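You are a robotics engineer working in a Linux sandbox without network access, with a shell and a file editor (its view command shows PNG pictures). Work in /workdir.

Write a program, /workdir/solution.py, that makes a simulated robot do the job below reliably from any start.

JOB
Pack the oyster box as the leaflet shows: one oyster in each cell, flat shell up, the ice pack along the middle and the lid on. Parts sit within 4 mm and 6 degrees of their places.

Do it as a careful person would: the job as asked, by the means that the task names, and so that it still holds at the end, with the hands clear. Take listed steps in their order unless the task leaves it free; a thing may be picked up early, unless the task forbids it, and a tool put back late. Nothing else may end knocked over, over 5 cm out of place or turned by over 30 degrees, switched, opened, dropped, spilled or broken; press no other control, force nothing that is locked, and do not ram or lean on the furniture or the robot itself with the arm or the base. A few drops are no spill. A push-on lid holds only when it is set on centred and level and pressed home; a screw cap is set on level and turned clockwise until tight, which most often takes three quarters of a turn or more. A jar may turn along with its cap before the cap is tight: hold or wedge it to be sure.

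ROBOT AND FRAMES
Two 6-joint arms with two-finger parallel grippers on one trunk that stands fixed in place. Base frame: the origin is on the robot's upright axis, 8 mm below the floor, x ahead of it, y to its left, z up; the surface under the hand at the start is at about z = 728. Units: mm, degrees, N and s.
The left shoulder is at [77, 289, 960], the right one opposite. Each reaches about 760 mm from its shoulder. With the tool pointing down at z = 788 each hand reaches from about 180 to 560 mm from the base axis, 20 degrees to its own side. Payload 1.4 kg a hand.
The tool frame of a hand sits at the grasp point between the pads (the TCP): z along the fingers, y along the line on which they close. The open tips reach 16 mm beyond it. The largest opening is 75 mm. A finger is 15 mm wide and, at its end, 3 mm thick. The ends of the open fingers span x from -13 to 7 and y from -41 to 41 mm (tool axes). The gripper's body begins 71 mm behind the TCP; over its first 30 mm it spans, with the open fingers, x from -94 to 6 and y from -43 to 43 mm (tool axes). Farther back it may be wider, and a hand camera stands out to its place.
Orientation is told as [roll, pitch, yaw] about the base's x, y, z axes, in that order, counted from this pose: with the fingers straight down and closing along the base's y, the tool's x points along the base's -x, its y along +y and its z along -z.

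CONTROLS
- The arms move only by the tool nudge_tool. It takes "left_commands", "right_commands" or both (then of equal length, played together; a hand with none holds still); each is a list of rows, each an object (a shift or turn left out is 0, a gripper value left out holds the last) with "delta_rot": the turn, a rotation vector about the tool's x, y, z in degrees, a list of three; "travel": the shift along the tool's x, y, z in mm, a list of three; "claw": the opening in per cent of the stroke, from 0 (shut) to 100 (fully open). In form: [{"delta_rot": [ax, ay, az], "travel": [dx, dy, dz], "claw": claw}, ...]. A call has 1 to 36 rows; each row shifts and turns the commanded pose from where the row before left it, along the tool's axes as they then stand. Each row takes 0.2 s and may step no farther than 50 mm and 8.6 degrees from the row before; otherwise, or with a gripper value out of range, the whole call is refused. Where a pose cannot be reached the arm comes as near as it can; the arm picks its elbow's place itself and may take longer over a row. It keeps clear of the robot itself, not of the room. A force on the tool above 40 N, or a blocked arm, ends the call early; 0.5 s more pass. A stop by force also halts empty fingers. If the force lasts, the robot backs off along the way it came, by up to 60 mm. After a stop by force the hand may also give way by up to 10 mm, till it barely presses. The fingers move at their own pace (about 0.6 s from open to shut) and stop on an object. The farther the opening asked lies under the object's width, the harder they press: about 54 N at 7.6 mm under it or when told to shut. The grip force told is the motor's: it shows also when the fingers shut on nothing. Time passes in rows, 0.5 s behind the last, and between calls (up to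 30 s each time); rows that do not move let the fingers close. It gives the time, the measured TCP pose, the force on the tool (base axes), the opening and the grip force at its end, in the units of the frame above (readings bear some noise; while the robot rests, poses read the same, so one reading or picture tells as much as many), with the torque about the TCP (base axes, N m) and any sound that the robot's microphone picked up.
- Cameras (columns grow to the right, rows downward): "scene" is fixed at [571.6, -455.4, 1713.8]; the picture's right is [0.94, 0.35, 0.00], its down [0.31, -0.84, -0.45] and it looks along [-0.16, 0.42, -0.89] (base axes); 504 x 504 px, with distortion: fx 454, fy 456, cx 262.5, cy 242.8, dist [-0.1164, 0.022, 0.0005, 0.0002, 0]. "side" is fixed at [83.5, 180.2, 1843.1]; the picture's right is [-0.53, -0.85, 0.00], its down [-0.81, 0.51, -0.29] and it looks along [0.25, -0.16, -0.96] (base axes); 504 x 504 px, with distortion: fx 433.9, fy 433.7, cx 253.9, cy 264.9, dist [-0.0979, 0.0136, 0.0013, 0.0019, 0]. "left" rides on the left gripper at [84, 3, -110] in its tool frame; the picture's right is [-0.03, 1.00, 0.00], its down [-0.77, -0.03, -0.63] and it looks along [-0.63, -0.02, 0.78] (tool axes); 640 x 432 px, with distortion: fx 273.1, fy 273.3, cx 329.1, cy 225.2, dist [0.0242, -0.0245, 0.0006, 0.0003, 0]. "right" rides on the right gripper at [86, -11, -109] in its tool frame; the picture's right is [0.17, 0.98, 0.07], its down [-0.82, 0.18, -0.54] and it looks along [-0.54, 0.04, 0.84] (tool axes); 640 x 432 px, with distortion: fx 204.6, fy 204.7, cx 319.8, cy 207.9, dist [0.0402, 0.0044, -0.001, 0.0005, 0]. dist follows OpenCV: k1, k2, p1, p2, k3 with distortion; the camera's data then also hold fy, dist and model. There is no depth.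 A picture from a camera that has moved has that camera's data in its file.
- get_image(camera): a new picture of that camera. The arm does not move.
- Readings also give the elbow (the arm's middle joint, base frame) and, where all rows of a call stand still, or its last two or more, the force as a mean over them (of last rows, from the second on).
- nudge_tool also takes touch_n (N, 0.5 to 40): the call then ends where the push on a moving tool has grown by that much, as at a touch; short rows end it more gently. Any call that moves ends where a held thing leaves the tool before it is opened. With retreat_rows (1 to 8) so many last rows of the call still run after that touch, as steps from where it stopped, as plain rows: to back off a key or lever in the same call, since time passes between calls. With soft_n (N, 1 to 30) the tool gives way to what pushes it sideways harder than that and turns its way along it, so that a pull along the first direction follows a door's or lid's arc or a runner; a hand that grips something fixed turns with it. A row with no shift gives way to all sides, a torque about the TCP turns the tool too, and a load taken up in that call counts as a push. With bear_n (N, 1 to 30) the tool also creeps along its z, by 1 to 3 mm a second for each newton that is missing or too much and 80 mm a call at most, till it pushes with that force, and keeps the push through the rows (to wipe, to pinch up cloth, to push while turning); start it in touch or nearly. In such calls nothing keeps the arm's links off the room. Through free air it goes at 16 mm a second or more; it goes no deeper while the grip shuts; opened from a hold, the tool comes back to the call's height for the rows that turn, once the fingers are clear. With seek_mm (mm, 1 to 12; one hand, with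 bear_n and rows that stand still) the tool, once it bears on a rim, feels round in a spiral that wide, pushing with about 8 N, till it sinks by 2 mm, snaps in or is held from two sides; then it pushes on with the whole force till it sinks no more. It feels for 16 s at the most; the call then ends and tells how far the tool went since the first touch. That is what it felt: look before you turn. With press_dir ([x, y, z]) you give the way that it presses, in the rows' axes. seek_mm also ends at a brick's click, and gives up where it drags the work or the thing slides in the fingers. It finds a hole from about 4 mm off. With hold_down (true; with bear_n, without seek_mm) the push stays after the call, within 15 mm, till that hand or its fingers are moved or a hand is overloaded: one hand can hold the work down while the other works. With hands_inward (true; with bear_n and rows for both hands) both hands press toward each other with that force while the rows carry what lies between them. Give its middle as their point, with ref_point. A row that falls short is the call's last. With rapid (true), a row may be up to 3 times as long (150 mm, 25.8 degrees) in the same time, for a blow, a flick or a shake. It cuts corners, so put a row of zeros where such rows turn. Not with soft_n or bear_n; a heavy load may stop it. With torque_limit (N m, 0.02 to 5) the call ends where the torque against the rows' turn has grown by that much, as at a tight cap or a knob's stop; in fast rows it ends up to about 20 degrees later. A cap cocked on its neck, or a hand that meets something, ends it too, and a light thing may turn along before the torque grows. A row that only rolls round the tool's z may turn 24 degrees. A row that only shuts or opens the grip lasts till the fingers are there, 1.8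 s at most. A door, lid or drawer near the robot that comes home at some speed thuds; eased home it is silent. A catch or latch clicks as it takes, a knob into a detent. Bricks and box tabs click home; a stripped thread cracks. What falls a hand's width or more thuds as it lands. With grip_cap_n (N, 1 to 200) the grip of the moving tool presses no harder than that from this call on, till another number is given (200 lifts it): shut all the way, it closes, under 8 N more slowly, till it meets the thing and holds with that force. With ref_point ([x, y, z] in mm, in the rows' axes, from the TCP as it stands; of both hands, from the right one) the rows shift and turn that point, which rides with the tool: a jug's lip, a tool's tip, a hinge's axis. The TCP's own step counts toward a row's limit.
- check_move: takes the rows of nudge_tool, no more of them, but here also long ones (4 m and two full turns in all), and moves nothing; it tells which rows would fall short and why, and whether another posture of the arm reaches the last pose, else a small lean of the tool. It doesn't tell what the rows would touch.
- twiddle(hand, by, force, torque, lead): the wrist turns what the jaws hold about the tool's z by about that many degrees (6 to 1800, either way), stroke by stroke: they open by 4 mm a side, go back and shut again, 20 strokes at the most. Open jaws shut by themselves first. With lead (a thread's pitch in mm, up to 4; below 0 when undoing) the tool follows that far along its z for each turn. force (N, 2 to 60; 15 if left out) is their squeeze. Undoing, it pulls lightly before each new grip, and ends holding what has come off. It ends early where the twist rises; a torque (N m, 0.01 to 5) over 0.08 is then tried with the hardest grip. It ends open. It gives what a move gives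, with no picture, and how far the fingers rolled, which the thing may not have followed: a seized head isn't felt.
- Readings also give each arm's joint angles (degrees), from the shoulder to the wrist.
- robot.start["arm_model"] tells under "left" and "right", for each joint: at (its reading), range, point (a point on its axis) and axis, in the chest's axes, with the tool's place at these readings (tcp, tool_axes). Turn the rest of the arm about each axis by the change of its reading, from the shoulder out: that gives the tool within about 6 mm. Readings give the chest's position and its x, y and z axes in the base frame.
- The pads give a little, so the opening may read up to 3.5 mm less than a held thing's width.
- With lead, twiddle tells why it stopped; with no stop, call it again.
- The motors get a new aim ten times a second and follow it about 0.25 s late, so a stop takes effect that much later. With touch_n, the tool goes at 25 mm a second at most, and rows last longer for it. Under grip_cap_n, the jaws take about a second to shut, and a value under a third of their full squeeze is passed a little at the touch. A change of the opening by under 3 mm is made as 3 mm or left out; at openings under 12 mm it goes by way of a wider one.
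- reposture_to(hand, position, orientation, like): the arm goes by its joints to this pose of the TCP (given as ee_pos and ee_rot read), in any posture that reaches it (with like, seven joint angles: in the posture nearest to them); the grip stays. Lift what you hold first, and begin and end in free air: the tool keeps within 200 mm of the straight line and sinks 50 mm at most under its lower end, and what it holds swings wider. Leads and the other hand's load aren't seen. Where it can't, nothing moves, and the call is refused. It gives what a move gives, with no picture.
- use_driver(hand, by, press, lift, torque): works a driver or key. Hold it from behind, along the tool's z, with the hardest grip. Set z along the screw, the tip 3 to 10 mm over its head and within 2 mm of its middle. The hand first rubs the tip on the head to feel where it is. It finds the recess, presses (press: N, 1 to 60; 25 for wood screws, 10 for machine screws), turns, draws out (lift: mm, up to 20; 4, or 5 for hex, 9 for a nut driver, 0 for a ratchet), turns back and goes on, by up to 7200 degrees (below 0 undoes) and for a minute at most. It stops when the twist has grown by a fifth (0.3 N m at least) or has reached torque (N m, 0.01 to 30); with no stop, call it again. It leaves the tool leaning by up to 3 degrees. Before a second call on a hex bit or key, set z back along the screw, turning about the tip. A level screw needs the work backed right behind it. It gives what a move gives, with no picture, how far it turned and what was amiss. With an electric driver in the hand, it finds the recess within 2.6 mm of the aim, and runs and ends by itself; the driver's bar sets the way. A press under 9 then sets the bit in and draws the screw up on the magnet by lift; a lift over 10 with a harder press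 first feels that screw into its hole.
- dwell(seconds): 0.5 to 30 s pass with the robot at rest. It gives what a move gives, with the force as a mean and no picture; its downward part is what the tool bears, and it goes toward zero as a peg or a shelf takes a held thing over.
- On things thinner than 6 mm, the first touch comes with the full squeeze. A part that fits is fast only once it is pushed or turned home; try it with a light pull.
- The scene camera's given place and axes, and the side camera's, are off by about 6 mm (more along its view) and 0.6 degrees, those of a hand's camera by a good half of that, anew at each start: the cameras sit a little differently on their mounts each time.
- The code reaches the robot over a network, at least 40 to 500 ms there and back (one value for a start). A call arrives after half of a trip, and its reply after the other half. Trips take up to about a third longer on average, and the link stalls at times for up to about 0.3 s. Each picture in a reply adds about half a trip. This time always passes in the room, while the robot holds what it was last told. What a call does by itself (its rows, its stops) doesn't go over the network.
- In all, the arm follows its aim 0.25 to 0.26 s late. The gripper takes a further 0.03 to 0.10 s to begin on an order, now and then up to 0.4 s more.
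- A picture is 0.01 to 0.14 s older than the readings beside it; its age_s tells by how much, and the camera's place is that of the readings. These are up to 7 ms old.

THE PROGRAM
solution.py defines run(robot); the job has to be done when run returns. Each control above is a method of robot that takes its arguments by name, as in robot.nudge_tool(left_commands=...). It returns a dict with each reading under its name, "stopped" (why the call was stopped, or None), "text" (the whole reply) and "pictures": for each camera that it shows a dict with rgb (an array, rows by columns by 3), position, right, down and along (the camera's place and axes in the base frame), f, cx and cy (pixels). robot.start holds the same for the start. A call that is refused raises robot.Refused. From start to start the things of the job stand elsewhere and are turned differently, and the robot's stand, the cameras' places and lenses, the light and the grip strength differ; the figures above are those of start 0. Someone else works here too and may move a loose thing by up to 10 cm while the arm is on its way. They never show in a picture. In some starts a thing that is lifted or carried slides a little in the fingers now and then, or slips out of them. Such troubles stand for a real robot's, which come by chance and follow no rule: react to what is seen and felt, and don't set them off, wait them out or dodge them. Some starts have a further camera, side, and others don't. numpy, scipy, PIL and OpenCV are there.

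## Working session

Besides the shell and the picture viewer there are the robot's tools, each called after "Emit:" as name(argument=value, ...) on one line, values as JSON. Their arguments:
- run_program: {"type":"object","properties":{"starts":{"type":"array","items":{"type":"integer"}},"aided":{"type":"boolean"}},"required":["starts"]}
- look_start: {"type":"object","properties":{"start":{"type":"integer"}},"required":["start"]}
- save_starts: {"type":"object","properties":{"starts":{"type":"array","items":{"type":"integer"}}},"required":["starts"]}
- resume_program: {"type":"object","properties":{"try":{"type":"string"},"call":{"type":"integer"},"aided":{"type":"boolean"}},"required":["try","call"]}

Start 0 reads:
time_s: 0.0
left_ee_pos: [312.3, 118.4, 987.8]
left_ee_rot: [0.0, -0.3, -0.5]
left_contact_force: [0.0, 0.2, 0.2]
left_ft_torque: [0.04, -0.02, -0.02]
left_finger_gap: 74.9
left_gripper_force: 0.0
left_joint angles: [31.6, 16.5, 0.0, 83.9, 79.4, 90.2, 31.1]
left_elbow: [140.7, 249.9, 1213.0]
right_ee_pos: [308.8, -119.7, 989.6]
right_ee_rot: [0.7, 0.3, 0.5]
right_contact_force: [-0.1, 0.5, -0.3]
right_ft_torque: [0.0, 0.02, 0.03]
right_finger_gap: 74.9
right_gripper_force: 0.0
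right_joint angles: [31.3, 15.8, 0.0, 84.5, 79.6, 89.2, 30.8]
right_elbow: [138.0, -251.9, 1214.0]
chest position: [0.1, -0.1, 960.2]
chest axes: [[1.0, -0.0005, 0.0], [0.0005, 1.0, 0.0], [0.0, 0.0, 1.0]]
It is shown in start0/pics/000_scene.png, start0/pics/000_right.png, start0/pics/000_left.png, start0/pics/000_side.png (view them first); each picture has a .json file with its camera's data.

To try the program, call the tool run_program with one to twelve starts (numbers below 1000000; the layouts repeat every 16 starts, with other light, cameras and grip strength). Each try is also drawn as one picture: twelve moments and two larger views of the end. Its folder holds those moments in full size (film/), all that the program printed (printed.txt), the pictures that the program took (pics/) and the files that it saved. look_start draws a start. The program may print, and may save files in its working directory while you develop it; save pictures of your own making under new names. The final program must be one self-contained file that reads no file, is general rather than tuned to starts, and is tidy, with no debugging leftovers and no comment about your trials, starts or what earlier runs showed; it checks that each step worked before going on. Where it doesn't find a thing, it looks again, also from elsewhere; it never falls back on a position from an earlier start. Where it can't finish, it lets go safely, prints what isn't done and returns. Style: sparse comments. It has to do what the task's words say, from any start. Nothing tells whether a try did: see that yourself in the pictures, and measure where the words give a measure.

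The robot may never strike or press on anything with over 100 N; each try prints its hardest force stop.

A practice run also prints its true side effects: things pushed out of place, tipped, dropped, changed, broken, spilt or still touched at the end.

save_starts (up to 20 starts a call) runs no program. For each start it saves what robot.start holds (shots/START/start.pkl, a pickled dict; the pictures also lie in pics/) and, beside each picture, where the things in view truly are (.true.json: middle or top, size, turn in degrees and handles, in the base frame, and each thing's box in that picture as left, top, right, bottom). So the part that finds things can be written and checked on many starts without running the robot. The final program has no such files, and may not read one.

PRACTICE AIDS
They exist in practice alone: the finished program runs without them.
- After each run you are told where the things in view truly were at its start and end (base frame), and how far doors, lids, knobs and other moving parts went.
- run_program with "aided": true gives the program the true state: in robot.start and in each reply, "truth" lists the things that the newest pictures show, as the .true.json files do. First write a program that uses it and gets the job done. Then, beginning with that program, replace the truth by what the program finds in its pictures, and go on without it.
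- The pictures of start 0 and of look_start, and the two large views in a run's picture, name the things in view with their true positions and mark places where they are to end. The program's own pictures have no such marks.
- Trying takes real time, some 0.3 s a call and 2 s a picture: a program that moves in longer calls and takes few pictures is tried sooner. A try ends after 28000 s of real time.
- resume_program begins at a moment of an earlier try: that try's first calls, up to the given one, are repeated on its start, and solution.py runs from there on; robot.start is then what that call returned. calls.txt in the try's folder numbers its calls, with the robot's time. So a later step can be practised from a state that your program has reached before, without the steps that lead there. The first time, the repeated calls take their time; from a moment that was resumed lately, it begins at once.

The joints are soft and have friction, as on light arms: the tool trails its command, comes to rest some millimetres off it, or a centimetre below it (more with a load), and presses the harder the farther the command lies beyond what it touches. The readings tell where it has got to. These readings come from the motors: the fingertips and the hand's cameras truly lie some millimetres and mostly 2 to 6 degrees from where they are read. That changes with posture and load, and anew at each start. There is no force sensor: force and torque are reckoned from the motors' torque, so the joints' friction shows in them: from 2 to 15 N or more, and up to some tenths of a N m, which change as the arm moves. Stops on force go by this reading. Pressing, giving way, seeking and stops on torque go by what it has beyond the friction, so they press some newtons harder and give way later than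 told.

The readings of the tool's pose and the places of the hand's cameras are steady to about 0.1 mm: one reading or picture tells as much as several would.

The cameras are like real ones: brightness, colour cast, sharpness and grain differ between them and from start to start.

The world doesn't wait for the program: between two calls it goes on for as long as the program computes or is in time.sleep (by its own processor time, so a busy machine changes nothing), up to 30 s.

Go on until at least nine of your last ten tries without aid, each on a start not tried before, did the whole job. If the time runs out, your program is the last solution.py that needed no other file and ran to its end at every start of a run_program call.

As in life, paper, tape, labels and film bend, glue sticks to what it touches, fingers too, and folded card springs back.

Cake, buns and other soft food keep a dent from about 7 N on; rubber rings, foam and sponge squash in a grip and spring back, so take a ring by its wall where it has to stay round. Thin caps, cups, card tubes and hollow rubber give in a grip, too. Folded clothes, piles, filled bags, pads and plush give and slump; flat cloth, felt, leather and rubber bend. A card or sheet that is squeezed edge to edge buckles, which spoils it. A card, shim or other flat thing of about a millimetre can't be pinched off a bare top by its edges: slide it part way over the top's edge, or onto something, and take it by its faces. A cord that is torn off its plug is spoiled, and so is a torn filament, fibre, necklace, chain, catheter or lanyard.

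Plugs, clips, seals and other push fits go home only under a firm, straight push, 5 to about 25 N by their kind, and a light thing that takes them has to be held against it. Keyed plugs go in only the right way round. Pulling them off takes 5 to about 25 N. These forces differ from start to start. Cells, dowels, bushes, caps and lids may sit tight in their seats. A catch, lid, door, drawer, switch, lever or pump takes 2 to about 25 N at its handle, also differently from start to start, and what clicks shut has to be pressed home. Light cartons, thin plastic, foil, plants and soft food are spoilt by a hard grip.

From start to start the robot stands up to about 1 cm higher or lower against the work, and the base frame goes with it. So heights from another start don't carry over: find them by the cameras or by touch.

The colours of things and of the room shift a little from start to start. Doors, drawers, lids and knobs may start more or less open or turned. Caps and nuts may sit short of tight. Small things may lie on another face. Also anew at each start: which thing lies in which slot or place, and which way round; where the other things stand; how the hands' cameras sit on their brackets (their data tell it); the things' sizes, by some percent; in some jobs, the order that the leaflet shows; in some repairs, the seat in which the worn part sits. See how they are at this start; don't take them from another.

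```bash
cd /workdir; ls -laR . | head -60; for f in start0/pics/*.json; do echo $f; cat $f; echo; done; nproc; free -g
```

```text
.:
total 16
drwxr-xr-x  4 agent agent 4096 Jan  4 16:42 .
drwxr-xr-x 22 root  root  4096 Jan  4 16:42 ..
drwxr-xr-x  2 agent agent 4096 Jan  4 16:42 pics
drwxr-xr-x  3 agent agent 4096 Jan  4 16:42 start0

./pics:
total 8
drwxr-xr-x 2 agent agent 4096 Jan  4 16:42 .
drwxr-xr-x 4 agent agent 4096 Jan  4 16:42 ..

./start0:
total 12
drwxr-xr-x 3 agent agent 4096 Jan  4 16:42 .
drwxr-xr-x 4 agent agent 4096 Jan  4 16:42 ..
drwxr-xr-x 2 agent agent 4096 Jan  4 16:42 pics

./start0/pics:
total 1580
drwxr-xr-x 2 agent agent   4096 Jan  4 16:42 .
drwxr-xr-x 3 agent agent   4096 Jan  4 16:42 ..
-rw-r--r-- 1 agent agent    275 Jan  1  1970 000_left.json
-rw-r--r-- 1 agent agent 422554 Jan  1  1970 000_left.png
-rw-r--r-- 1 agent agent    275 Jan  1  1970 000_right.json
-rw-r--r-- 1 agent agent 426589 Jan  1  1970 000_right.png
-rw-r--r-- 1 agent agent    273 Jan  1  1970 000_scene.json
-rw-r--r-- 1 agent agent 378680 Jan  1  1970 000_scene.png
-rw-r--r-- 1 agent agent    273 Jan  1  1970 000_side.json
-rw-r--r-- 1 agent agent 355829 Jan  1  1970 000_side.png
start0/pics/000_left.json
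{"position": [227.2, 122.3, 1097.0], "right": [0.0417, 0.9991, 0.0018], "down": [0.7701, -0.0333, 0.6371], "along": [0.6366, -0.0251, -0.7708], "f": 273.1, "cx": 329.1, "cy": 225.2, "fy": 273.3, "dist": [0.0242, -0.0245, 0.0006, 0.0003, 0], "model": "radial", "age_s": 0.047}
start0/pics/000_right.json
{"position": [224.8, -132.8, 1098.8], "right": [-0.1802, 0.9822, -0.0538], "down": [0.8236, 0.1805, 0.5378], "along": [0.5379, 0.0525, -0.8414], "f": 204.6, "cx": 319.8, "cy": 207.9, "fy": 204.7, "dist": [0.0402, 0.0044, -0.001, 0.0005, 0], "model": "radial", "age_s": 0.029}
start0/pics/000_scene.json
{"position": [571.6, -455.4, 1713.8], "right": [0.9363, 0.3512, 0.0], "down": [0.3143, -0.8379, -0.4463], "along": [-0.1567, 0.4178, -0.8949], "f": 454.0, "cx": 262.5, "cy": 242.8, "fy": 456.0, "dist": [-0.1164, 0.022, 0.0005, 0.0002, 0], "model": "radial", "age_s": 0.045}
start0/pics/000_side.json
{"position": [83.5, 180.2, 1843.1], "right": [-0.5284, -0.849, 0.0], "down": [-0.8116, 0.5051, -0.2936], "along": [0.2492, -0.1551, -0.9559], "f": 433.9, "cx": 253.9, "cy": 264.9, "fy": 433.7, "dist": [-0.0979, 0.0136, 0.0013, 0.0019, 0], "model": "radial", "age_s": 0.028}
2
               total        used        free      shared  buff/cache   available
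Mem:               3           0           3           0           0           3
Swap:              0           0           0
```

View /workdir/start0/pics/000_scene.png

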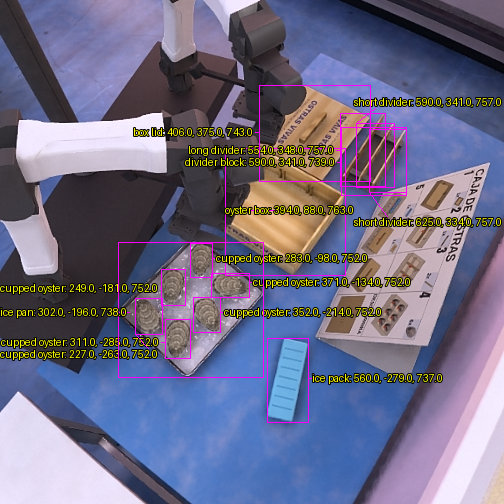

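View /workdir/start0/pics/000_right.png

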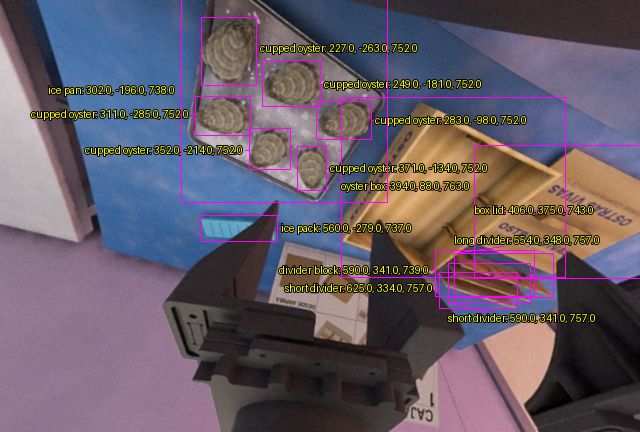

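View /workdir/start0/pics/000_left.png

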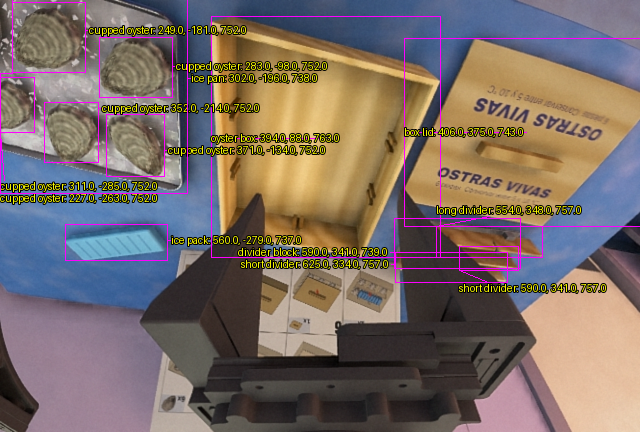

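View /workdir/start0/pics/000_side.png

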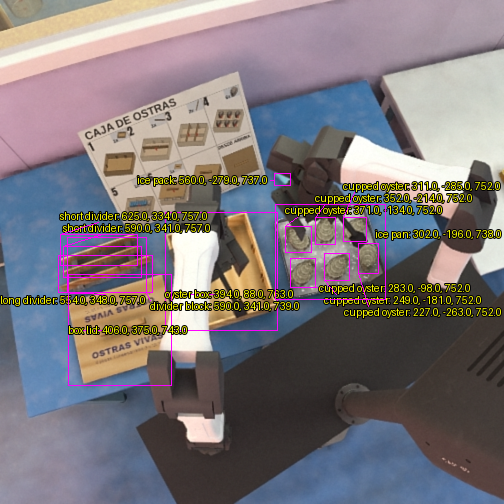

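Emit:
save_starts(starts=[0,1,2,3,4,5,6,7,8,9,10,11,12,13,14,15])

```text
shots/0: start.pkl, pics/000_scene.true.json, pics/000_right.true.json, pics/000_left.true.json, pics/000_side.true.json
shots/1: start.pkl, pics/000_scene.true.json, pics/000_right.true.json, pics/000_left.true.json, pics/000_side.true.json
shots/2: start.pkl, pics/000_scene.true.json, pics/000_right.true.json, pics/000_left.true.json, pics/000_side.true.json
shots/3: start.pkl, pics/000_scene.true.json, pics/000_right.true.json, pics/000_left.true.json, pics/000_side.true.json
shots/4: start.pkl, pics/000_scene.true.json, pics/000_right.true.json, pics/000_left.true.json, pics/000_side.true.json
shots/5: start.pkl, pics/000_scene.true.json, pics/000_right.true.json, pics/000_left.true.json, pics/000_side.true.json
shots/6: start.pkl, pics/000_scene.true.json, pics/000_right.true.json, pics/000_left.true.json, pics/000_side.true.json
shots/7: start.pkl, pics/000_scene.true.json, pics/000_right.true.json, pics/000_left.true.json, pics/000_side.true.json
shots/8: start.pkl, pics/000_scene.true.json, pics/000_right.true.json, pics/000_left.true.json, pics/000_side.true.json
shots/9: start.pkl, pics/000_scene.true.json, pics/000_right.true.json, pics/000_left.true.json, pics/000_side.true.json
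shots/10: start.pkl, pics/000_scene.true.json, pics/000_right.true.json, pics/000_left.true.json, pics/000_side.true.json
shots/11: start.pkl, pics/000_scene.true.json, pics/000_right.true.json, pics/000_left.true.json, pics/000_side.true.json
shots/12: start.pkl, pics/000_scene.true.json, pics/000_right.true.json, pics/000_left.true.json, pics/000_side.true.json
shots/13: start.pkl, pics/000_scene.true.json, pics/000_right.true.json, pics/000_left.true.json, pics/000_side.true.json
shots/14: start.pkl, pics/000_scene.true.json, pics/000_right.true.json, pics/000_left.true.json, pics/000_side.true.json
shots/15: start.pkl, pics/000_scene.true.json, pics/000_right.true.json, pics/000_left.true.json, pics/000_side.true.json
```

```bash
cd /workdir; ls -R shots/0; cat shots/0/pics/000_scene.true.json; echo; python3 -c "
import pickle
d=pickle.load(open('shots/0/start.pkl','rb'))
for k,v in d.items():
    if k=='pictures':
        for c,p in v.items(): print(c,{kk:(vv if kk!='rgb' else vv.shape) for kk,vv in p.items()})
    else: print(k,repr(v))
"; python3 -c "
import cv2,scipy,numpy,sys;print(cv2.__version__,scipy.__version__,numpy.__version__,sys.version)"; pip list 2>/dev/null; which gcc g++
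```

```text
shots/0:
pics
start.pkl

shots/0/pics:
000_left.json
000_left.png
000_left.true.json
000_right.json
000_right.png
000_right.true.json
000_scene.json
000_scene.png
000_scene.true.json
000_side.json
000_side.png
000_side.true.json
{"time_s": 0.0, "things": [{"name": "oyster box", "centre": [394.0, 88.0, 763.0], "size": [261.0, 218.0, 70.0], "yaw": 166.0, "tilt": 0, "foot_top_z": [728.0, 798.0], "box": [225, 148, 345, 275]}, {"name": "long divider", "centre": [554.0, 348.0, 757.0], "size": [247.0, 4.0, 40.0], "yaw": -101.0, "tilt": 0, "foot_top_z": [736.0, 777.0], "box": [340, 113, 385, 186]}, {"name": "short divider", "centre": [590.0, 341.0, 757.0], "size": [204.0, 4.0, 40.0], "yaw": 79.0, "tilt": 0, "foot_top_z": [736.0, 777.0], "box": [356, 123, 394, 187]}, {"name": "short divider", "centre": [625.0, 334.0, 757.0], "size": [204.0, 4.0, 40.0], "yaw": 79.0, "tilt": 0, "foot_top_z": [736.0, 777.0], "box": [369, 129, 406, 192]}, {"name": "cupped oyster", "centre": [371.0, -134.0, 752.0], "size": [52.0, 83.0, 27.0], "yaw": 101.0, "tilt": 0, "foot_top_z": [739.0, 766.0], "box": [211, 273, 249, 297]}, {"name": "cupped oyster", "centre": [352.0, -214.0, 752.0], "size": [52.0, 83.0, 27.0], "yaw": 51.0, "tilt": 0, "foot_top_z": [739.0, 766.0], "box": [193, 297, 220, 332]}, {"name": "cupped oyster", "centre": [311.0, -285.0, 752.0], "size": [52.0, 83.0, 27.0], "yaw": 19.0, "tilt": 0, "foot_top_z": [739.0, 766.0], "box": [165, 319, 190, 358]}, {"name": "cupped oyster", "centre": [283.0, -98.0, 752.0], "size": [52.0, 83.0, 27.0], "yaw": 19.0, "tilt": 0, "foot_top_z": [739.0, 766.0], "box": [190, 243, 212, 277]}, {"name": "cupped oyster", "centre": [249.0, -181.0, 752.0], "size": [52.0, 83.0, 27.0], "yaw": 19.0, "tilt": 0, "foot_top_z": [739.0, 766.0], "box": [161, 269,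 185, 305]}, {"name": "cupped oyster", "centre": [227.0, -263.0, 752.0], "size": [52.0, 83.0, 27.0], "yaw": -131.0, "tilt": 0, "foot_top_z": [739.0, 766.0], "box": [135, 298, 162, 334]}, {"name": "ice pack", "centre": [560.0, -279.0, 737.0], "size": [167.0, 55.0, 18.0], "yaw": 97.0, "tilt": 0, "foot_top_z": [728.0, 746.0], "box": [267, 338, 308, 422]}, {"name": "box lid", "centre": [406.0, 375.0, 743.0], "size": [261.0, 218.0, 30.0], "yaw": -104.0, "tilt": 0, "foot_top_z": [728.0, 759.0], "box": [259, 85, 370, 181]}, {"name": "ice pan", "centre": [302.0, -196.0, 738.0], "size": [259.0, 224.0, 19.0], "yaw": -110.0, "tilt": 0, "foot_top_z": [728.0, 747.0], "box": [118, 242, 263, 377]}, {"name": "divider block", "centre": [590.0, 341.0, 739.0], "size": [202.0, 95.0, 21.0], "yaw": -101.0, "tilt": 0, "foot_top_z": [728.0, 750.0], "box": [341, 127, 406, 195]}]}
stopped None
text 'time_s: 0.0\nleft_ee_pos: [312.3, 118.4, 987.8]\nleft_ee_rot: [0.0, -0.3, -0.5]\nleft_contact_force: [0.0, 0.2, 0.2]\nleft_ft_torque: [0.04, -0.02, -0.02]\nleft_finger_gap: 74.9\nleft_gripper_force: 0.0\nleft_joint angles: [31.6, 16.5, 0.0, 83.9, 79.4, 90.2, 31.1]\nleft_elbow: [140.7, 249.9, 1213.0]\nright_ee_pos: [308.8, -119.7, 989.6]\nright_ee_rot: [0.7, 0.3, 0.5]\nright_contact_force: [-0.1, 0.5, -0.3]\nright_ft_torque: [0.0, 0.02, 0.03]\nright_finger_gap: 74.9\nright_gripper_force: 0.0\nright_joint angles: [31.3, 15.8, 0.0, 84.5, 79.6, 89.2, 30.8]\nright_elbow: [138.0, -251.9, 1214.0]\nchest position: [0.1, -0.1, 960.2]\nchest axes: [[1.0, -0.0005, 0.0], [0.0005, 1.0, 0.0], [0.0, 0.0, 1.0]]'
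time_s 0.0
left_ee_pos [312.3, 118.4, 987.8]
left_ee_rot [0.0, -0.3, -0.5]
left_contact_force [0.0, 0.2, 0.2]
left_ft_torque [0.04, -0.02, -0.02]
left_finger_gap 74.9
left_gripper_force 0.0
left_joint angles [31.6, 16.5, 0.0, 83.9, 79.4, 90.2, 31.1]
left_elbow [140.7, 249.9, 1213.0]
right_ee_pos [308.8, -119.7, 989.6]
right_ee_rot [0.7, 0.3, 0.5]
right_contact_force [-0.1, 0.5, -0.3]
right_ft_torque [0.0, 0.02, 0.03]
right_finger_gap 74.9
right_gripper_force 0.0
right_joint angles [31.3, 15.8, 0.0, 84.5, 79.6, 89.2, 30.8]
right_elbow [138.0, -251.9, 1214.0]
chest position [0.1, -0.1, 960.2]
chest axes [[1.0, -0.0005, 0.0], [0.0005, 1.0, 0.0], [0.0, 0.0, 1.0]]
scene {'position': array([ 571.6, -455.4, 1713.8]), 'right': array([0.9363, 0.3512, 0.    ]), 'down': array([ 0.3143, -0.8379, -0.4463]), 'along': array([-0.1567,  0.4178, -0.8949]), 'f': 454.0, 'cx': 262.5, 'cy': 242.8, 'fy': 456.0, 'dist': array([-0.1164,  0.022 ,  0.0005,  0.0002,  0.    ]), 'model': 'radial', 'age_s': 0.045, 'rgb': (504, 504, 3)}
right {'position': array([ 224.8, -132.8, 1098.8]), 'right': array([-0.1802,  0.9822, -0.0538]), 'down': array([0.8236, 0.1805, 0.5378]), 'along': array([ 0.5379,  0.0525, -0.8414]), 'f': 204.6, 'cx': 319.8, 'cy': 207.9, 'fy': 204.7, 'dist': array([ 0.0402,  0.0044, -0.001 ,  0.0005,  0.    ]), 'model': 'radial', 'age_s': 0.029, 'rgb': (432, 640, 3)}
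left {'position': array([ 227.2,  122.3, 1097. ]), 'right': array([0.0417, 0.9991, 0.0018]), 'down': array([ 0.7701, -0.0333,  0.6371]), 'along': array([ 0.6366, -0.0251, -0.7708]), 'f': 273.1, 'cx': 329.1, 'cy': 225.2, 'fy': 273.3, 'dist': array([ 0.0242, -0.0245,  0.0006,  0.0003,  0.    ]), 'model': 'radial', 'age_s': 0.047, 'rgb': (432, 640, 3)}
side {'position': array([  83.5,  180.2, 1843.1]), 'right': array([-0.5284, -0.849 ,  0.    ]), 'down': array([-0.8116,  0.5051, -0.2936]), 'along': array([ 0.2492, -0.1551, -0.9559]), 'f': 433.9, 'cx': 253.9, 'cy': 264.9, 'fy': 433.7, 'dist': array([-0.0979,  0.0136,  0.0013,  0.0019,  0.    ]), 'model': 'radial', 'age_s': 0.028, 'rgb': (504, 504, 3)}
arm_model {'left': {'at': [31.64, 16.47, 0.0, 83.89, 79.38, 90.17, 31.15], 'range': [[-148.0, 173.0], [-88.0, 118.0], [0.0, 0.0], [2.0, 175.0], [-88.0, 88.0], [2.0, 178.0], [-118.0, 118.0]], 'point': [[60.0, 300.0, -40.9], [77.0, 289.5, 0.0], [77.0, 289.5, 0.0], [140.7, 250.2, 253.2], [355.1, 118.1, 268.2], [389.0, 97.3, 194.4], [355.6, 118.0, 158.9]], 'axis': [[0.0, 0.0, -1.0], [0.5246, 0.8514, 0.0], [0.0, 0.0, 0.0], [0.5246, 0.8514, 0.0], [0.5246, 0.8514, 0.0], [0.8514, -0.5246, 0.0046], [-0.0055, 0.0, 1.0]], 'slides': [False, False, False, False, False, False, False], 'tcp': [312.3, 118.4, 27.6], 'tool_axes': [[-1.0, 0.0086, -0.0055], [0.0086, 1.0, 0.0001], [0.0055, 0.0, -1.0]]}, 'right': {'at': [31.33, 15.76, 0.0, 84.45, 79.64, 89.22, 30.83], 'range': [[-148.0, 173.0], [-88.0, 118.0], [0.0, 0.0], [2.0, 175.0], [-88.0, 88.0], [2.0, 178.0], [-118.0, 118.0]], 'point': [[60.0, -300.0, -40.9], [77.1, -289.6, 0.0], [77.1, -289.6, 0.0], [138.3, -252.3, 254.1], [353.4, -121.4, 269.7], [387.3, -100.8, 195.8], [353.4, -120.9, 160.4]], 'axis': [[0.0, 0.0, 1.0], [-0.5199, 0.8542, 0.0],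 [0.0, 0.0, 0.0], [-0.5199, 0.8542, 0.0], [-0.5199, 0.8542, 0.0], [-0.8542, -0.5199, -0.0025], [-0.0049, 0.0129, -0.9999]], 'slides': [False, False, False, False, False, False, False], 'tcp': [308.7, -119.6, 29.6], 'tool_axes': [[-1.0, -0.0088, 0.0048], [-0.0087, 0.9999, 0.0129], [-0.0049, 0.0129, -0.9999]]}}
4.12.0 1.16.1 2.3.5 3.13.15 (main, Aug  5 2026, 12:25:43) [GCC 15.3.0]which: no gcc in (/usr/local/sbin:/usr/local/bin:/usr/sbin:/usr/bin:/sbin:/bin)
which: no g++ in (/usr/local/sbin:/usr/local/bin:/usr/sbin:/usr/bin:/sbin:/bin)
```

```bash
cd /workdir; mkdir -p dev v; cat > dev/mont.py <<'E'
import sys,cv2,numpy as np
def mont(files,out,cols=2,scale=1.0):
    ims=[cv2.imread(f) if isinstance(f,str) else f for f in files]
    ims=[cv2.resize(i,None,fx=scale,fy=scale,interpolation=cv2.INTER_CUBIC if scale>1 else cv2.INTER_AREA) for i in ims]
    h=max(i.shape[0] for i in ims);w=max(i.shape[1] for i in ims)
    rows=(len(ims)+cols-1)//cols
    M=np.zeros((rows*h,cols*w,3),np.uint8)
    for k,i in enumerate(ims):
        M[k//cols*h:k//cols*h+i.shape[0],k%cols*w:k%cols*w+i.shape[1]]=i
    cv2.imwrite(out,M)
if __name__=='__main__':
    mont(sys.argv[4:],sys.argv[1],int(sys.argv[2]),float(sys.argv[3]))
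E
python3 dev/mont.py v/a.png 3 1 shots/{0,1,2,3,4,5,6,7,8}/pics/000_scene.png
python3 dev/mont.py v/b.png 3 1 shots/{9,10,11,12,13,14,15}/pics/000_scene.png
python3 - <<'E'
import json,glob
for s in range(16):
    T={}
    for c in ['scene','side','left','right']:
        for t in json.load(open(f'shots/{s}/pics/000_{c}.true.json'))['things']:
            T[(t['name'],tuple(t['centre']))]=t
    print('---',s)
    for t in T.values(): print('  ',t['name'],t['centre'],t['size'],t['yaw'],t['tilt'],t['foot_top_z'],{k:v for k,v in t.items() if k not in('name','centre','size','yaw','tilt','foot_top_z','box')} or '')
E
```

```text
--- 0
   oyster box [394.0, 88.0, 763.0] [261.0, 218.0, 70.0] 166.0 0 [728.0, 798.0] 
   long divider [554.0, 348.0, 757.0] [247.0, 4.0, 40.0] -101.0 0 [736.0, 777.0] 
   short divider [590.0, 341.0, 757.0] [204.0, 4.0, 40.0] 79.0 0 [736.0, 777.0] 
   short divider [625.0, 334.0, 757.0] [204.0, 4.0, 40.0] 79.0 0 [736.0, 777.0] 
   cupped oyster [371.0, -134.0, 752.0] [52.0, 83.0, 27.0] 101.0 0 [739.0, 766.0] 
   cupped oyster [352.0, -214.0, 752.0] [52.0, 83.0, 27.0] 51.0 0 [739.0, 766.0] 
   cupped oyster [311.0, -285.0, 752.0] [52.0, 83.0, 27.0] 19.0 0 [739.0, 766.0] 
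   cupped oyster [283.0, -98.0, 752.0] [52.0, 83.0, 27.0] 19.0 0 [739.0, 766.0] 
   cupped oyster [249.0, -181.0, 752.0] [52.0, 83.0, 27.0] 19.0 0 [739.0, 766.0] 
   cupped oyster [227.0, -263.0, 752.0] [52.0, 83.0, 27.0] -131.0 0 [739.0, 766.0] 
   ice pack [560.0, -279.0, 737.0] [167.0, 55.0, 18.0] 97.0 0 [728.0, 746.0] 
   box lid [406.0, 375.0, 743.0] [261.0, 218.0, 30.0] -104.0 0 [728.0, 759.0] 
   ice pan [302.0, -196.0, 738.0] [259.0, 224.0, 19.0] -110.0 0 [728.0, 747.0] 
   divider block [590.0, 341.0, 739.0] [202.0, 95.0, 21.0] -101.0 0 [728.0, 750.0] 
--- 1
   oyster box [472.0, 80.0, 755.0] [271.0, 227.0, 73.0] -178.0 0 [718.0, 791.0] 
   long divider [629.0, 352.0, 748.0] [256.0, 4.0, 42.0] -104.0 0 [727.0, 769.0] 
   short divider [666.0, 343.0, 748.0] [212.0, 4.0, 42.0] 76.0 0 [727.0, 769.0] 
   short divider [702.0, 333.0, 748.0] [212.0, 4.0, 42.0] 76.0 0 [727.0, 769.0] 
   cupped oyster [429.0, -122.0, 743.0] [54.0, 86.0, 28.0] -162.0 0 [729.0, 757.0] 
   cupped oyster [411.0, -224.0, 743.0] [54.0, 86.0, 28.0] -82.0 0 [729.0, 757.0] 
   cupped oyster [389.0, -297.0, 743.0] [54.0, 86.0, 28.0] -66.0 0 [729.0, 757.0] 
   cupped oyster [330.0, -128.0, 743.0] [54.0, 86.0, 28.0] -102.0 0 [729.0, 757.0] 
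   cupped oyster [307.0, -205.0, 743.0] [54.0, 86.0, 28.0] 81.0 0 [729.0, 757.0] 
   cupped oyster [277.0, -294.0, 743.0] [54.0, 86.0, 28.0] -83.0 0 [729.0, 757.0] 
   ice pack [571.0, -294.0, 728.0] [173.0, 57.0, 19.0] -74.0 0 [718.0, 737.0] 
   box lid [467.0, 395.0, 734.0] [271.0, 227.0, 32.0] -103.0 0 [718.0, 750.0] 
   ice pan [364.0, -206.0, 728.0] [260.0, 255.0, 19.0] -102.0 0 [718.0, 738.0] 
   divider block [666.0, 343.0, 729.0] [210.0, 99.0, 22.0] -104.0 0 [718.0, 740.0] 
--- 2
   oyster box [419.0, 125.0, 761.0] [252.0, 211.0, 67.0] -91.0 0 [728.0, 795.0] 
   long divider [624.0, 442.0, 747.0] [239.0, 4.0, 39.0] -92.0 0 [728.0, 767.0] 
   short divider [672.0, 441.0, 755.0] [197.0, 4.0, 39.0] 88.0 0 [736.0, 775.0] 
   short divider [708.0, 439.0, 755.0] [197.0, 4.0, 39.0] 88.0 0 [736.0, 775.0] 
   cupped oyster [481.0, -124.0, 751.0] [51.0, 80.0, 26.0] -123.0 0 [738.0, 764.0] 
   cupped oyster [460.0, -200.0, 751.0] [51.0, 80.0, 26.0] -147.0 0 [738.0, 764.0] 
   cupped oyster [439.0, -289.0, 751.0] [51.0, 80.0, 26.0] 120.0 0 [738.0, 764.0] 
   cupped oyster [378.0, -96.0, 751.0] [51.0, 80.0, 26.0] -180.0 0 [738.0, 764.0] 
   cupped oyster [361.0, -176.0, 751.0] [51.0, 80.0, 26.0] 105.0 0 [738.0, 764.0] 
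   cupped oyster [326.0, -280.0, 751.0] [51.0, 80.0, 26.0] -160.0 0 [738.0, 764.0] 
   ice pack [702.0, -209.0, 736.0] [161.0, 53.0, 18.0] -121.0 0 [728.0, 745.0] 
   box lid [464.0, 415.0, 742.0] [252.0, 211.0, 29.0] -81.0 0 [728.0, 757.0] 
   ice pan [393.0, -201.0, 737.0] [287.0, 228.0, 19.0] -103.0 0 [728.0, 747.0] 
   divider block [672.0, 441.0, 738.0] [196.0, 92.0, 21.0] -92.0 0 [728.0, 748.0] 
--- 3
   oyster box [343.0, 253.0, 746.0] [252.0, 211.0, 67.0] -168.0 0 [712.0, 779.0] 
   long divider [375.0, 563.0, 739.0] [238.0, 4.0, 39.0] -84.0 0 [720.0, 759.0] 
   short divider [410.0, 566.0, 739.0] [197.0, 4.0, 39.0] 96.0 0 [720.0, 759.0] 
   short divider [445.0, 570.0, 739.0] [197.0, 4.0, 39.0] 96.0 0 [720.0, 759.0] 
   cupped oyster [399.0, 33.0, 735.0] [50.0, 80.0, 26.0] -57.0 0 [722.0, 748.0] 
   cupped oyster [403.0, -29.0, 735.0] [50.0, 80.0, 26.0] -80.0 0 [722.0, 748.0] 
   cupped oyster [414.0, -124.0, 735.0] [50.0, 80.0, 26.0] -100.0 0 [722.0, 748.0] 
   cupped oyster [291.0, 24.0, 735.0] [50.0, 80.0, 26.0] 146.0 0 [722.0, 748.0] 
   cupped oyster [318.0, -83.0, 735.0] [50.0, 80.0, 26.0] -72.0 0 [722.0, 748.0] 
   cupped oyster [327.0, -149.0, 735.0] [50.0, 80.0, 26.0] 134.0 0 [722.0, 748.0] 
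   ice pack [590.0, -35.0, 721.0] [161.0, 53.0, 18.0] 111.0 0 [712.0, 729.0] 
   box lid [215.0, 547.0, 727.0] [252.0, 211.0, 29.0] -83.0 0 [712.0, 741.0] 
   ice pan [360.0, -56.0, 721.0] [270.0, 226.0, 18.0] -76.0 0 [712.0, 730.0] 
   divider block [410.0, 566.0, 722.0] [195.0, 92.0, 21.0] -84.0 0 [712.0, 732.0] 
   leaflet [643.0, 342.0, 836.0] [420.0, 219.0, 248.0] -79.0 0 [712.0, 960.0] 
--- 4
   oyster box [476.0, 128.0, 750.0] [257.0, 215.0, 69.0] -7.0 0 [716.0, 784.0] 
   long divider [574.0, 465.0, 744.0] [243.0, 4.0, 40.0] -89.0 0 [724.0, 763.0] 
   short divider [610.0, 465.0, 744.0] [201.0, 4.0, 40.0] 91.0 0 [724.0, 763.0] 
   short divider [645.0, 466.0, 744.0] [201.0, 4.0, 40.0] 91.0 0 [724.0, 763.0] 
   cupped oyster [525.0, -121.0, 738.0] [51.0, 82.0, 26.0] 18.0 0 [725.0, 752.0] 
   cupped oyster [495.0, -184.0, 738.0] [51.0, 82.0, 26.0] 62.0 0 [725.0, 752.0] 
   cupped oyster [500.0, -265.0, 738.0] [51.0, 82.0, 26.0] -12.0 0 [725.0, 752.0] 
   cupped oyster [412.0, -92.0, 738.0] [51.0, 82.0, 26.0] 41.0 0 [725.0, 752.0] 
   cupped oyster [394.0, -162.0, 738.0] [51.0, 82.0, 26.0] -163.0 0 [725.0, 752.0] 
   cupped oyster [377.0, -255.0, 738.0] [51.0, 82.0, 26.0] -89.0 0 [725.0, 752.0] 
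   ice pack [728.0, -130.0, 725.0] [164.0, 54.0, 18.0] 160.0 0 [716.0, 734.0] 
   box lid [425.0, 452.0, 731.0] [257.0, 215.0, 30.0] 91.0 0 [716.0, 746.0] 
   ice pan [447.0, -173.0, 724.0] [271.0, 236.0, 17.0] -102.0 0 [716.0, 733.0] 
   divider block [610.0, 465.0, 726.0] [199.0, 93.0, 21.0] -89.0 0 [716.0, 737.0] 
--- 5
   oyster box [350.0, 322.0, 761.0] [241.0, 202.0, 64.0] 99.0 0 [728.0, 793.0] 
   long divider [341.0, 602.0, 755.0] [228.0, 4.0, 37.0] -89.0 0 [736.0, 773.0] 
   short divider [375.0, 603.0, 755.0] [188.0, 4.0, 37.0] 91.0 0 [736.0, 773.0] 
   short divider [409.0, 604.0, 755.0] [188.0, 4.0, 37.0] 91.0 0 [736.0, 773.0] 
   cupped oyster [366.0, 39.0, 750.0] [48.0, 77.0, 25.0] -77.0 0 [738.0, 763.0] 
   cupped oyster [397.0, -47.0, 750.0] [48.0, 77.0, 25.0] 81.0 0 [738.0, 763.0] 
   cupped oyster [430.0, -99.0, 750.0] [48.0, 77.0, 25.0] -91.0 0 [738.0, 763.0] 
   cupped oyster [277.0, 23.0, 750.0] [48.0, 77.0, 25.0] -161.0 0 [738.0, 763.0] 
   cupped oyster [290.0, -67.0, 750.0] [48.0, 77.0, 25.0] -18.0 0 [738.0, 763.0] 
   cupped oyster [327.0, -158.0, 750.0] [48.0, 77.0, 25.0] -134.0 0 [738.0, 763.0] 
   ice pack [663.0, -4.0, 737.0] [154.0, 50.0, 17.0] -133.0 0 [728.0, 745.0] 
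   box lid [148.0, 596.0, 742.0] [241.0, 202.0, 28.0] -71.0 0 [728.0, 756.0] 
   ice pan [344.0, -51.0, 737.0] [293.0, 232.0, 17.0] -74.0 0 [728.0, 745.0] 
   divider block [375.0, 603.0, 738.0] [187.0, 88.0, 20.0] -89.0 0 [728.0, 748.0] 
   leaflet [623.0, 453.0, 853.0] [420.0, 219.0, 248.0] -73.0 0 [728.0, 977.0] 
--- 6
   oyster box [437.0, 142.0, 743.0] [238.0, 200.0, 64.0] -173.0 0 [712.0, 775.0] 
   long divider [542.0, 415.0, 737.0] [226.0, 4.0, 37.0] -102.0 0 [719.0, 756.0] 
   short divider [574.0, 408.0, 737.0] [187.0, 4.0, 37.0] 78.0 0 [719.0, 756.0] 
   short divider [607.0, 401.0, 737.0] [187.0, 4.0, 37.0] 78.0 0 [719.0, 756.0] 
   cupped oyster [367.0, -126.0, 734.0] [48.0, 76.0, 24.0] -87.0 0 [722.0, 747.0] 
   cupped oyster [367.0, -215.0, 734.0] [48.0, 76.0, 24.0] -159.0 0 [722.0, 747.0] 
   cupped oyster [343.0, -305.0, 734.0] [48.0, 76.0, 24.0] 168.0 0 [722.0, 747.0] 
   cupped oyster [270.0, -130.0, 734.0] [48.0, 76.0, 24.0] -90.0 0 [722.0, 747.0] 
   cupped oyster [251.0, -217.0, 734.0] [48.0, 76.0, 24.0] -17.0 0 [722.0, 747.0] 
   cupped oyster [228.0, -319.0, 734.0] [48.0, 76.0, 24.0] -120.0 0 [722.0, 747.0] 
   ice pack [597.0, -197.0, 720.0] [153.0, 50.0, 17.0] 81.0 0 [712.0, 728.0] 
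   box lid [378.0, 481.0, 725.0] [238.0, 200.0, 28.0] -102.0 0 [712.0, 739.0] 
   ice pan [309.0, -223.0, 721.0] [271.0, 240.0, 19.0] -97.0 0 [712.0, 731.0] 
   divider block [574.0, 408.0, 721.0] [185.0, 87.0, 19.0] -102.0 0 [712.0, 731.0] 
   leaflet [739.0, 154.0, 836.0] [420.0, 219.0, 248.0] -95.0 0 [712.0, 960.0] 
--- 7
   oyster box [395.0, 243.0, 755.0] [271.0, 227.0, 73.0] 124.0 0 [719.0, 791.0] 
   long divider [506.0, 578.0, 748.0] [256.0, 4.0, 42.0] -66.0 0 [727.0, 769.0] 
   short divider [541.0, 593.0, 748.0] [212.0, 4.0, 42.0] 114.0 0 [727.0, 769.0] 
   short divider [575.0, 609.0, 748.0] [212.0, 4.0, 42.0] 114.0 0 [727.0, 769.0] 
   cupped oyster [481.0, 4.0, 743.0] [54.0, 86.0, 28.0] -83.0 0 [729.0, 757.0] 
   cupped oyster [507.0, -85.0, 743.0] [54.0, 86.0, 28.0] -65.0 0 [729.0, 757.0] 
   cupped oyster [490.0, -170.0, 743.0] [54.0, 86.0, 28.0] -127.0 0 [729.0, 757.0] 
   cupped oyster [395.0, -9.0, 743.0] [54.0, 86.0, 28.0] 151.0 0 [729.0, 757.0] 
   cupped oyster [401.0, -91.0, 743.0] [54.0, 86.0, 28.0] 115.0 0 [729.0, 757.0] 
   cupped oyster [384.0, -181.0, 743.0] [54.0, 86.0, 28.0] -85.0 0 [729.0, 757.0] 
   ice pack [731.0, -45.0, 728.0] [173.0, 57.0, 19.0] -148.0 0 [719.0, 738.0] 
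   box lid [308.0, 565.0, 735.0] [271.0, 227.0, 32.0] 106.0 0 [719.0, 750.0] 
   divider block [541.0, 593.0, 730.0] [210.0, 99.0, 22.0] -66.0 0 [719.0, 741.0] 
   ice pan [444.0, -95.0, 728.0] [261.0, 237.0, 19.0] -81.0 0 [719.0, 738.0] 
   yellow gift tin [574.0, -632.0, 730.0] [110.0, 58.0, 22.0] -35.0 180 [719.0, 740.0] 
   leaflet [762.0, 273.0, 843.0] [420.0, 219.0, 248.0] -73.0 0 [719.0, 967.0] 
--- 8
   oyster box [367.0, 100.0, 744.0] [242.0, 203.0, 65.0] 11.0 0 [711.0, 776.0] 
   long divider [460.0, 364.0, 738.0] [229.0, 4.0, 38.0] -83.0 0 [719.0, 756.0] 
   short divider [492.0, 383.0, 738.0] [190.0, 4.0, 38.0] 96.0 0 [719.0, 756.0] 
   short divider [525.0, 387.0, 738.0] [190.0, 4.0, 38.0] 96.0 0 [719.0, 756.0] 
   cupped oyster [443.0, -87.0, 734.0] [48.0, 77.0, 25.0] -125.0 0 [722.0, 747.0] 
   cupped oyster [427.0, -189.0, 734.0] [48.0, 77.0, 25.0] -68.0 0 [722.0, 747.0] 
   cupped oyster [469.0, -256.0, 734.0] [48.0, 77.0, 25.0] -50.0 0 [722.0, 747.0] 
   cupped oyster [324.0, -105.0, 734.0] [48.0, 77.0, 25.0] -51.0 0 [722.0, 747.0] 
   cupped oyster [322.0, -185.0, 734.0] [48.0, 77.0, 25.0] 103.0 0 [722.0, 747.0] 
   cupped oyster [321.0, -298.0, 734.0] [48.0, 77.0, 25.0] 84.0 0 [722.0, 747.0] 
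   ice pack [556.0, -108.0, 720.0] [155.0, 51.0, 17.0] -78.0 0 [711.0, 728.0] 
   box lid [286.0, 390.0, 725.0] [242.0, 203.0, 28.0] -83.0 0 [711.0, 739.0] 
   ice pan [387.0, -194.0, 721.0] [261.0, 254.0, 19.0] -82.0 0 [711.0, 730.0] 
   divider block [492.0, 383.0, 721.0] [188.0, 88.0, 20.0] -84.0 0 [711.0, 731.0] 
   leaflet [713.0, 129.0, 836.0] [420.0, 219.0, 248.0] -90.0 0 [711.0, 960.0] 
   yellow gift tin [521.0, -850.0, 723.0] [106.0, 56.0, 23.0] 42.0 180 [711.0, 734.0] 
--- 9
   oyster box [326.0, 128.0, 745.0] [248.0, 207.0, 66.0] -178.0 0 [712.0, 778.0] 
   long divider [408.0, 474.0, 739.0] [234.0, 4.0, 38.0] -68.0 0 [720.0, 758.0] 
   short divider [440.0, 487.0, 739.0] [194.0, 4.0, 38.0] 112.0 0 [720.0, 758.0] 
   short divider [472.0, 500.0, 739.0] [194.0, 4.0, 38.0] 112.0 0 [720.0, 758.0] 
   cupped oyster [358.0, -93.0, 734.0] [50.0, 79.0, 25.0] 72.0 0 [722.0, 747.0] 
   cupped oyster [355.0, -183.0, 734.0] [50.0, 79.0, 25.0] 14.0 0 [722.0, 747.0] 
   cupped oyster [362.0, -269.0, 734.0] [50.0, 79.0, 25.0] -97.0 0 [722.0, 747.0] 
   cupped oyster [218.0, -121.0, 734.0] [50.0, 79.0, 25.0] -101.0 0 [722.0, 747.0] 
   cupped oyster [197.0, -209.0, 734.0] [50.0, 79.0, 25.0] 110.0 0 [722.0, 747.0] 
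   cupped oyster [210.0, -290.0, 734.0] [50.0, 79.0, 25.0] 77.0 0 [722.0, 747.0] 
   ice pack [470.0, -206.0, 721.0] [158.0, 52.0, 17.0] -93.0 0 [712.0, 729.0] 
   box lid [252.0, 387.0, 727.0] [248.0, 207.0, 29.0] -84.0 0 [712.0, 741.0] 
   ice pan [279.0, -191.0, 721.0] [271.0, 250.0, 17.0] -90.0 0 [712.0, 729.0] 
   leaflet [617.0, 122.0, 836.0] [420.0, 219.0, 248.0] -89.0 0 [712.0, 961.0] 
   divider block [440.0, 487.0, 722.0] [192.0, 90.0, 20.0] -68.0 0 [712.0, 732.0] 
--- 10
   oyster box [491.0, 54.0, 754.0] [241.0, 202.0, 64.0] -15.0 0 [722.0, 787.0] 
   long divider [625.0, 291.0, 748.0] [228.0, 4.0, 37.0] -102.0 0 [730.0, 767.0] 
   short divider [658.0, 284.0, 748.0] [189.0, 4.0, 37.0] 78.0 0 [730.0, 767.0] 
   short divider [691.0, 277.0, 748.0] [189.0, 4.0, 37.0] 78.0 0 [730.0, 767.0] 
   cupped oyster [416.0, -187.0, 744.0] [48.0, 77.0, 25.0] 61.0 0 [731.0, 756.0] 
   cupped oyster [407.0, -262.0, 744.0] [48.0, 77.0, 25.0] 115.0 0 [731.0, 756.0] 
   cupped oyster [355.0, -337.0, 744.0] [48.0, 77.0, 25.0] 20.0 0 [731.0, 756.0] 
   cupped oyster [307.0, -143.0, 744.0] [48.0, 77.0, 25.0] -141.0 0 [731.0, 756.0] 
   cupped oyster [309.0, -219.0, 744.0] [48.0, 77.0, 25.0] -132.0 0 [731.0, 756.0] 
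   cupped oyster [273.0, -315.0, 744.0] [48.0, 77.0, 25.0] -88.0 0 [731.0, 756.0] 
   ice pack [567.0, -232.0, 731.0] [154.0, 50.0, 17.0] -120.0 0 [722.0, 739.0] 
   box lid [476.0, 427.0, 736.0] [241.0, 202.0, 28.0] -110.0 0 [722.0, 750.0] 
   ice pan [348.0, -236.0, 731.0] [275.0, 225.0, 17.0] -108.0 0 [722.0, 739.0] 
--- 11
   oyster box [489.0, 73.0, 764.0] [262.0, 220.0, 70.0] -83.0 0 [728.0, 799.0] 
   long divider [700.0, 356.0, 757.0] [248.0, 4.0, 41.0] -102.0 0 [737.0, 777.0] 
   short divider [736.0, 349.0, 757.0] [205.0, 4.0, 41.0] 78.0 0 [737.0, 777.0] 
   short divider [772.0, 341.0, 757.0] [205.0, 4.0, 41.0] 78.0 0 [737.0, 777.0] 
   cupped oyster [511.0, -173.0, 752.0] [53.0, 83.0, 27.0] -99.0 0 [739.0, 766.0] 
   cupped oyster [498.0, -276.0, 752.0] [53.0, 83.0, 27.0] 0.0 0 [739.0, 766.0] 
   cupped oyster [469.0, -352.0, 752.0] [53.0, 83.0, 27.0] -146.0 0 [739.0, 766.0] 
   cupped oyster [408.0, -156.0, 752.0] [53.0, 83.0, 27.0] -70.0 0 [739.0, 766.0] 
   cupped oyster [398.0, -246.0, 752.0] [53.0, 83.0, 27.0] 7.0 0 [739.0, 766.0] 
   cupped oyster [364.0, -328.0, 752.0] [53.0, 83.0, 27.0] 85.0 0 [739.0, 766.0] 
   ice pack [646.0, -218.0, 738.0] [168.0, 55.0, 18.0] -108.0 0 [728.0, 747.0] 
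   box lid [555.0, 378.0, 744.0] [262.0, 220.0, 31.0] -106.0 0 [728.0, 759.0] 
   ice pan [436.0, -261.0, 738.0] [262.0, 232.0, 18.0] -105.0 0 [728.0, 747.0] 
--- 12
   oyster box [350.0, 246.0, 762.0] [245.0, 205.0, 66.0] -88.0 0 [729.0, 795.0] 
   long divider [460.0, 588.0, 756.0] [232.0, 4.0, 38.0] -107.0 0 [737.0, 775.0] 
   short divider [501.0, 582.0, 756.0] [192.0, 4.0, 38.0] 67.0 0 [737.0, 775.0] 
   short divider [533.0, 569.0, 756.0] [192.0, 4.0, 38.0] 67.0 0 [737.0, 775.0] 
   cupped oyster [432.0, -9.0, 752.0] [49.0, 78.0, 25.0] 88.0 0 [739.0, 764.0] 
   cupped oyster [470.0, -76.0, 752.0] [49.0, 78.0, 25.0] 141.0 0 [739.0, 764.0] 
   cupped oyster [471.0, -174.0, 752.0] [49.0, 78.0, 25.0] -100.0 0 [739.0, 764.0] 
   cupped oyster [341.0, -42.0, 752.0] [49.0, 78.0, 25.0] -119.0 0 [739.0, 764.0] 
   cupped oyster [348.0, -135.0, 752.0] [49.0, 78.0, 25.0] 66.0 0 [739.0, 764.0] 
   cupped oyster [356.0, -211.0, 752.0] [49.0, 78.0, 25.0] -156.0 0 [739.0, 764.0] 
   ice pack [621.0, -183.0, 738.0] [157.0, 51.0, 17.0] 88.0 0 [729.0, 746.0] 
   box lid [235.0, 552.0, 743.0] [245.0, 205.0, 29.0] -87.0 0 [729.0, 758.0] 
   leaflet [669.0, 216.0, 853.0] [420.0, 219.0, 248.0] -76.0 0 [729.0, 978.0] 
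   ice pan [402.0, -105.0, 738.0] [283.0, 253.0, 18.0] -83.0 0 [729.0, 747.0] 
   divider block [501.0, 582.0, 739.0] [190.0, 89.0, 20.0] -113.0 0 [729.0, 749.0] 
   yellow gift tin [491.0, -710.0, 740.0] [102.0, 54.0, 22.0] 67.0 0 [729.0, 751.0] 
--- 13
   oyster box [306.0, 250.0, 754.0] [245.0, 205.0, 65.0] 8.0 0 [721.0, 786.0] 
   long divider [317.0, 570.0, 740.0] [232.0, 4.0, 38.0] -80.0 0 [721.0, 759.0] 
   short divider [371.0, 572.0, 748.0] [192.0, 4.0, 38.0] 103.0 0 [729.0, 767.0] 
   short divider [405.0, 580.0, 748.0] [192.0, 4.0, 38.0] 103.0 0 [729.0, 767.0] 
   cupped oyster [399.0, -18.0, 743.0] [49.0, 78.0, 25.0] -68.0 0 [731.0, 756.0] 
   cupped oyster [440.0, -67.0, 743.0] [49.0, 78.0, 25.0] 129.0 0 [731.0, 756.0] 
   cupped oyster [471.0, -123.0, 743.0] [49.0, 78.0, 25.0] -57.0 0 [731.0, 756.0] 
   cupped oyster [309.0, -21.0, 743.0] [49.0, 78.0, 25.0] -107.0 0 [731.0, 756.0] 
   cupped oyster [342.0, -105.0, 743.0] [49.0, 78.0, 25.0] 27.0 0 [731.0, 756.0] 
   cupped oyster [350.0, -201.0, 743.0] [49.0, 78.0, 25.0] 99.0 0 [731.0, 756.0] 
   ice pack [565.0, -28.0, 730.0] [157.0, 51.0, 17.0] 95.0 0 [721.0, 738.0] 
   box lid [171.0, 579.0, 735.0] [245.0, 205.0, 28.0] -81.0 0 [721.0, 749.0] 
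   divider block [371.0, 572.0, 731.0] [190.0, 89.0, 20.0] -77.0 0 [721.0, 741.0] 
   ice pan [385.0, -90.0, 730.0] [261.0, 249.0, 18.0] -68.0 0 [721.0, 739.0] 
   leaflet [668.0, 237.0, 845.0] [420.0, 219.0, 248.0] -72.0 0 [721.0, 969.0] 
--- 14
   oyster box [450.0, 105.0, 758.0] [264.0, 221.0, 71.0] -139.0 0 [723.0, 793.0] 
   long divider [599.0, 390.0, 751.0] [250.0, 4.0, 41.0] -103.0 0 [731.0, 772.0] 
   short divider [635.0, 381.0, 751.0] [207.0, 4.0, 41.0] 77.0 0 [731.0, 772.0] 
   short divider [671.0, 373.0, 751.0] [207.0, 4.0, 41.0] 77.0 0 [731.0, 772.0] 
   cupped oyster [392.0, -157.0, 746.0] [53.0, 84.0, 27.0] 75.0 0 [733.0, 760.0] 
   cupped oyster [377.0, -224.0, 746.0] [53.0, 84.0, 27.0] 123.0 0 [733.0, 760.0] 
   cupped oyster [357.0, -314.0, 746.0] [53.0, 84.0, 27.0] 86.0 0 [733.0, 760.0] 
   cupped oyster [299.0, -109.0, 746.0] [53.0, 84.0, 27.0] 39.0 0 [733.0, 760.0] 
   cupped oyster [280.0, -188.0, 746.0] [53.0, 84.0, 27.0] 33.0 0 [733.0, 760.0] 
   cupped oyster [258.0, -267.0, 746.0] [53.0, 84.0, 27.0] 27.0 0 [733.0, 760.0] 
   ice pack [575.0, -222.0, 732.0] [169.0, 55.0, 18.0] 168.0 0 [723.0, 741.0] 
   box lid [451.0, 437.0, 738.0] [264.0, 221.0, 31.0] -99.0 0 [723.0, 753.0] 
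   ice pan [322.0, -206.0, 732.0] [261.0, 248.0, 19.0] -108.0 0 [723.0, 741.0] 
--- 15
   oyster box [329.0, 237.0, 746.0] [244.0, 204.0, 65.0] -168.0 0 [713.0, 779.0] 
   long divider [387.0, 578.0, 740.0] [231.0, 4.0, 38.0] -102.0 0 [721.0, 759.0] 
   short divider [425.0, 559.0, 740.0] [191.0, 4.0, 38.0] 83.0 0 [721.0, 759.0] 
   short divider [458.0, 555.0, 740.0] [191.0, 4.0, 38.0] 83.0 0 [721.0, 759.0] 
   cupped oyster [371.0, 43.0, 736.0] [49.0, 78.0, 25.0] -156.0 0 [723.0, 748.0] 
   cupped oyster [394.0, -47.0, 736.0] [49.0, 78.0, 25.0] 27.0 0 [723.0, 748.0] 
   cupped oyster [413.0, -163.0, 736.0] [49.0, 78.0, 25.0] -143.0 0 [723.0, 748.0] 
   cupped oyster [287.0, 10.0, 736.0] [49.0, 78.0, 25.0] -42.0 0 [723.0, 748.0] 
   cupped oyster [291.0, -82.0, 736.0] [49.0, 78.0, 25.0] 6.0 0 [723.0, 748.0] 
   cupped oyster [320.0, -149.0, 736.0] [49.0, 78.0, 25.0] -72.0 0 [723.0, 748.0] 
   ice pack [631.0, -110.0, 722.0] [156.0, 51.0, 17.0] 2.0 0 [713.0, 730.0] 
   box lid [208.0, 511.0, 728.0] [244.0, 204.0, 28.0] -72.0 0 [713.0, 742.0] 
   ice pan [350.0, -62.0, 722.0] [297.0, 240.0, 18.0] -78.0 0 [713.0, 731.0] 
   divider block [425.0, 559.0, 723.0] [189.0, 89.0, 20.0] -97.0 0 [713.0, 733.0] 
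   leaflet [605.0, 198.0, 838.0] [420.0, 219.0, 248.0] -77.0 0 [713.0, 962.0] 
```

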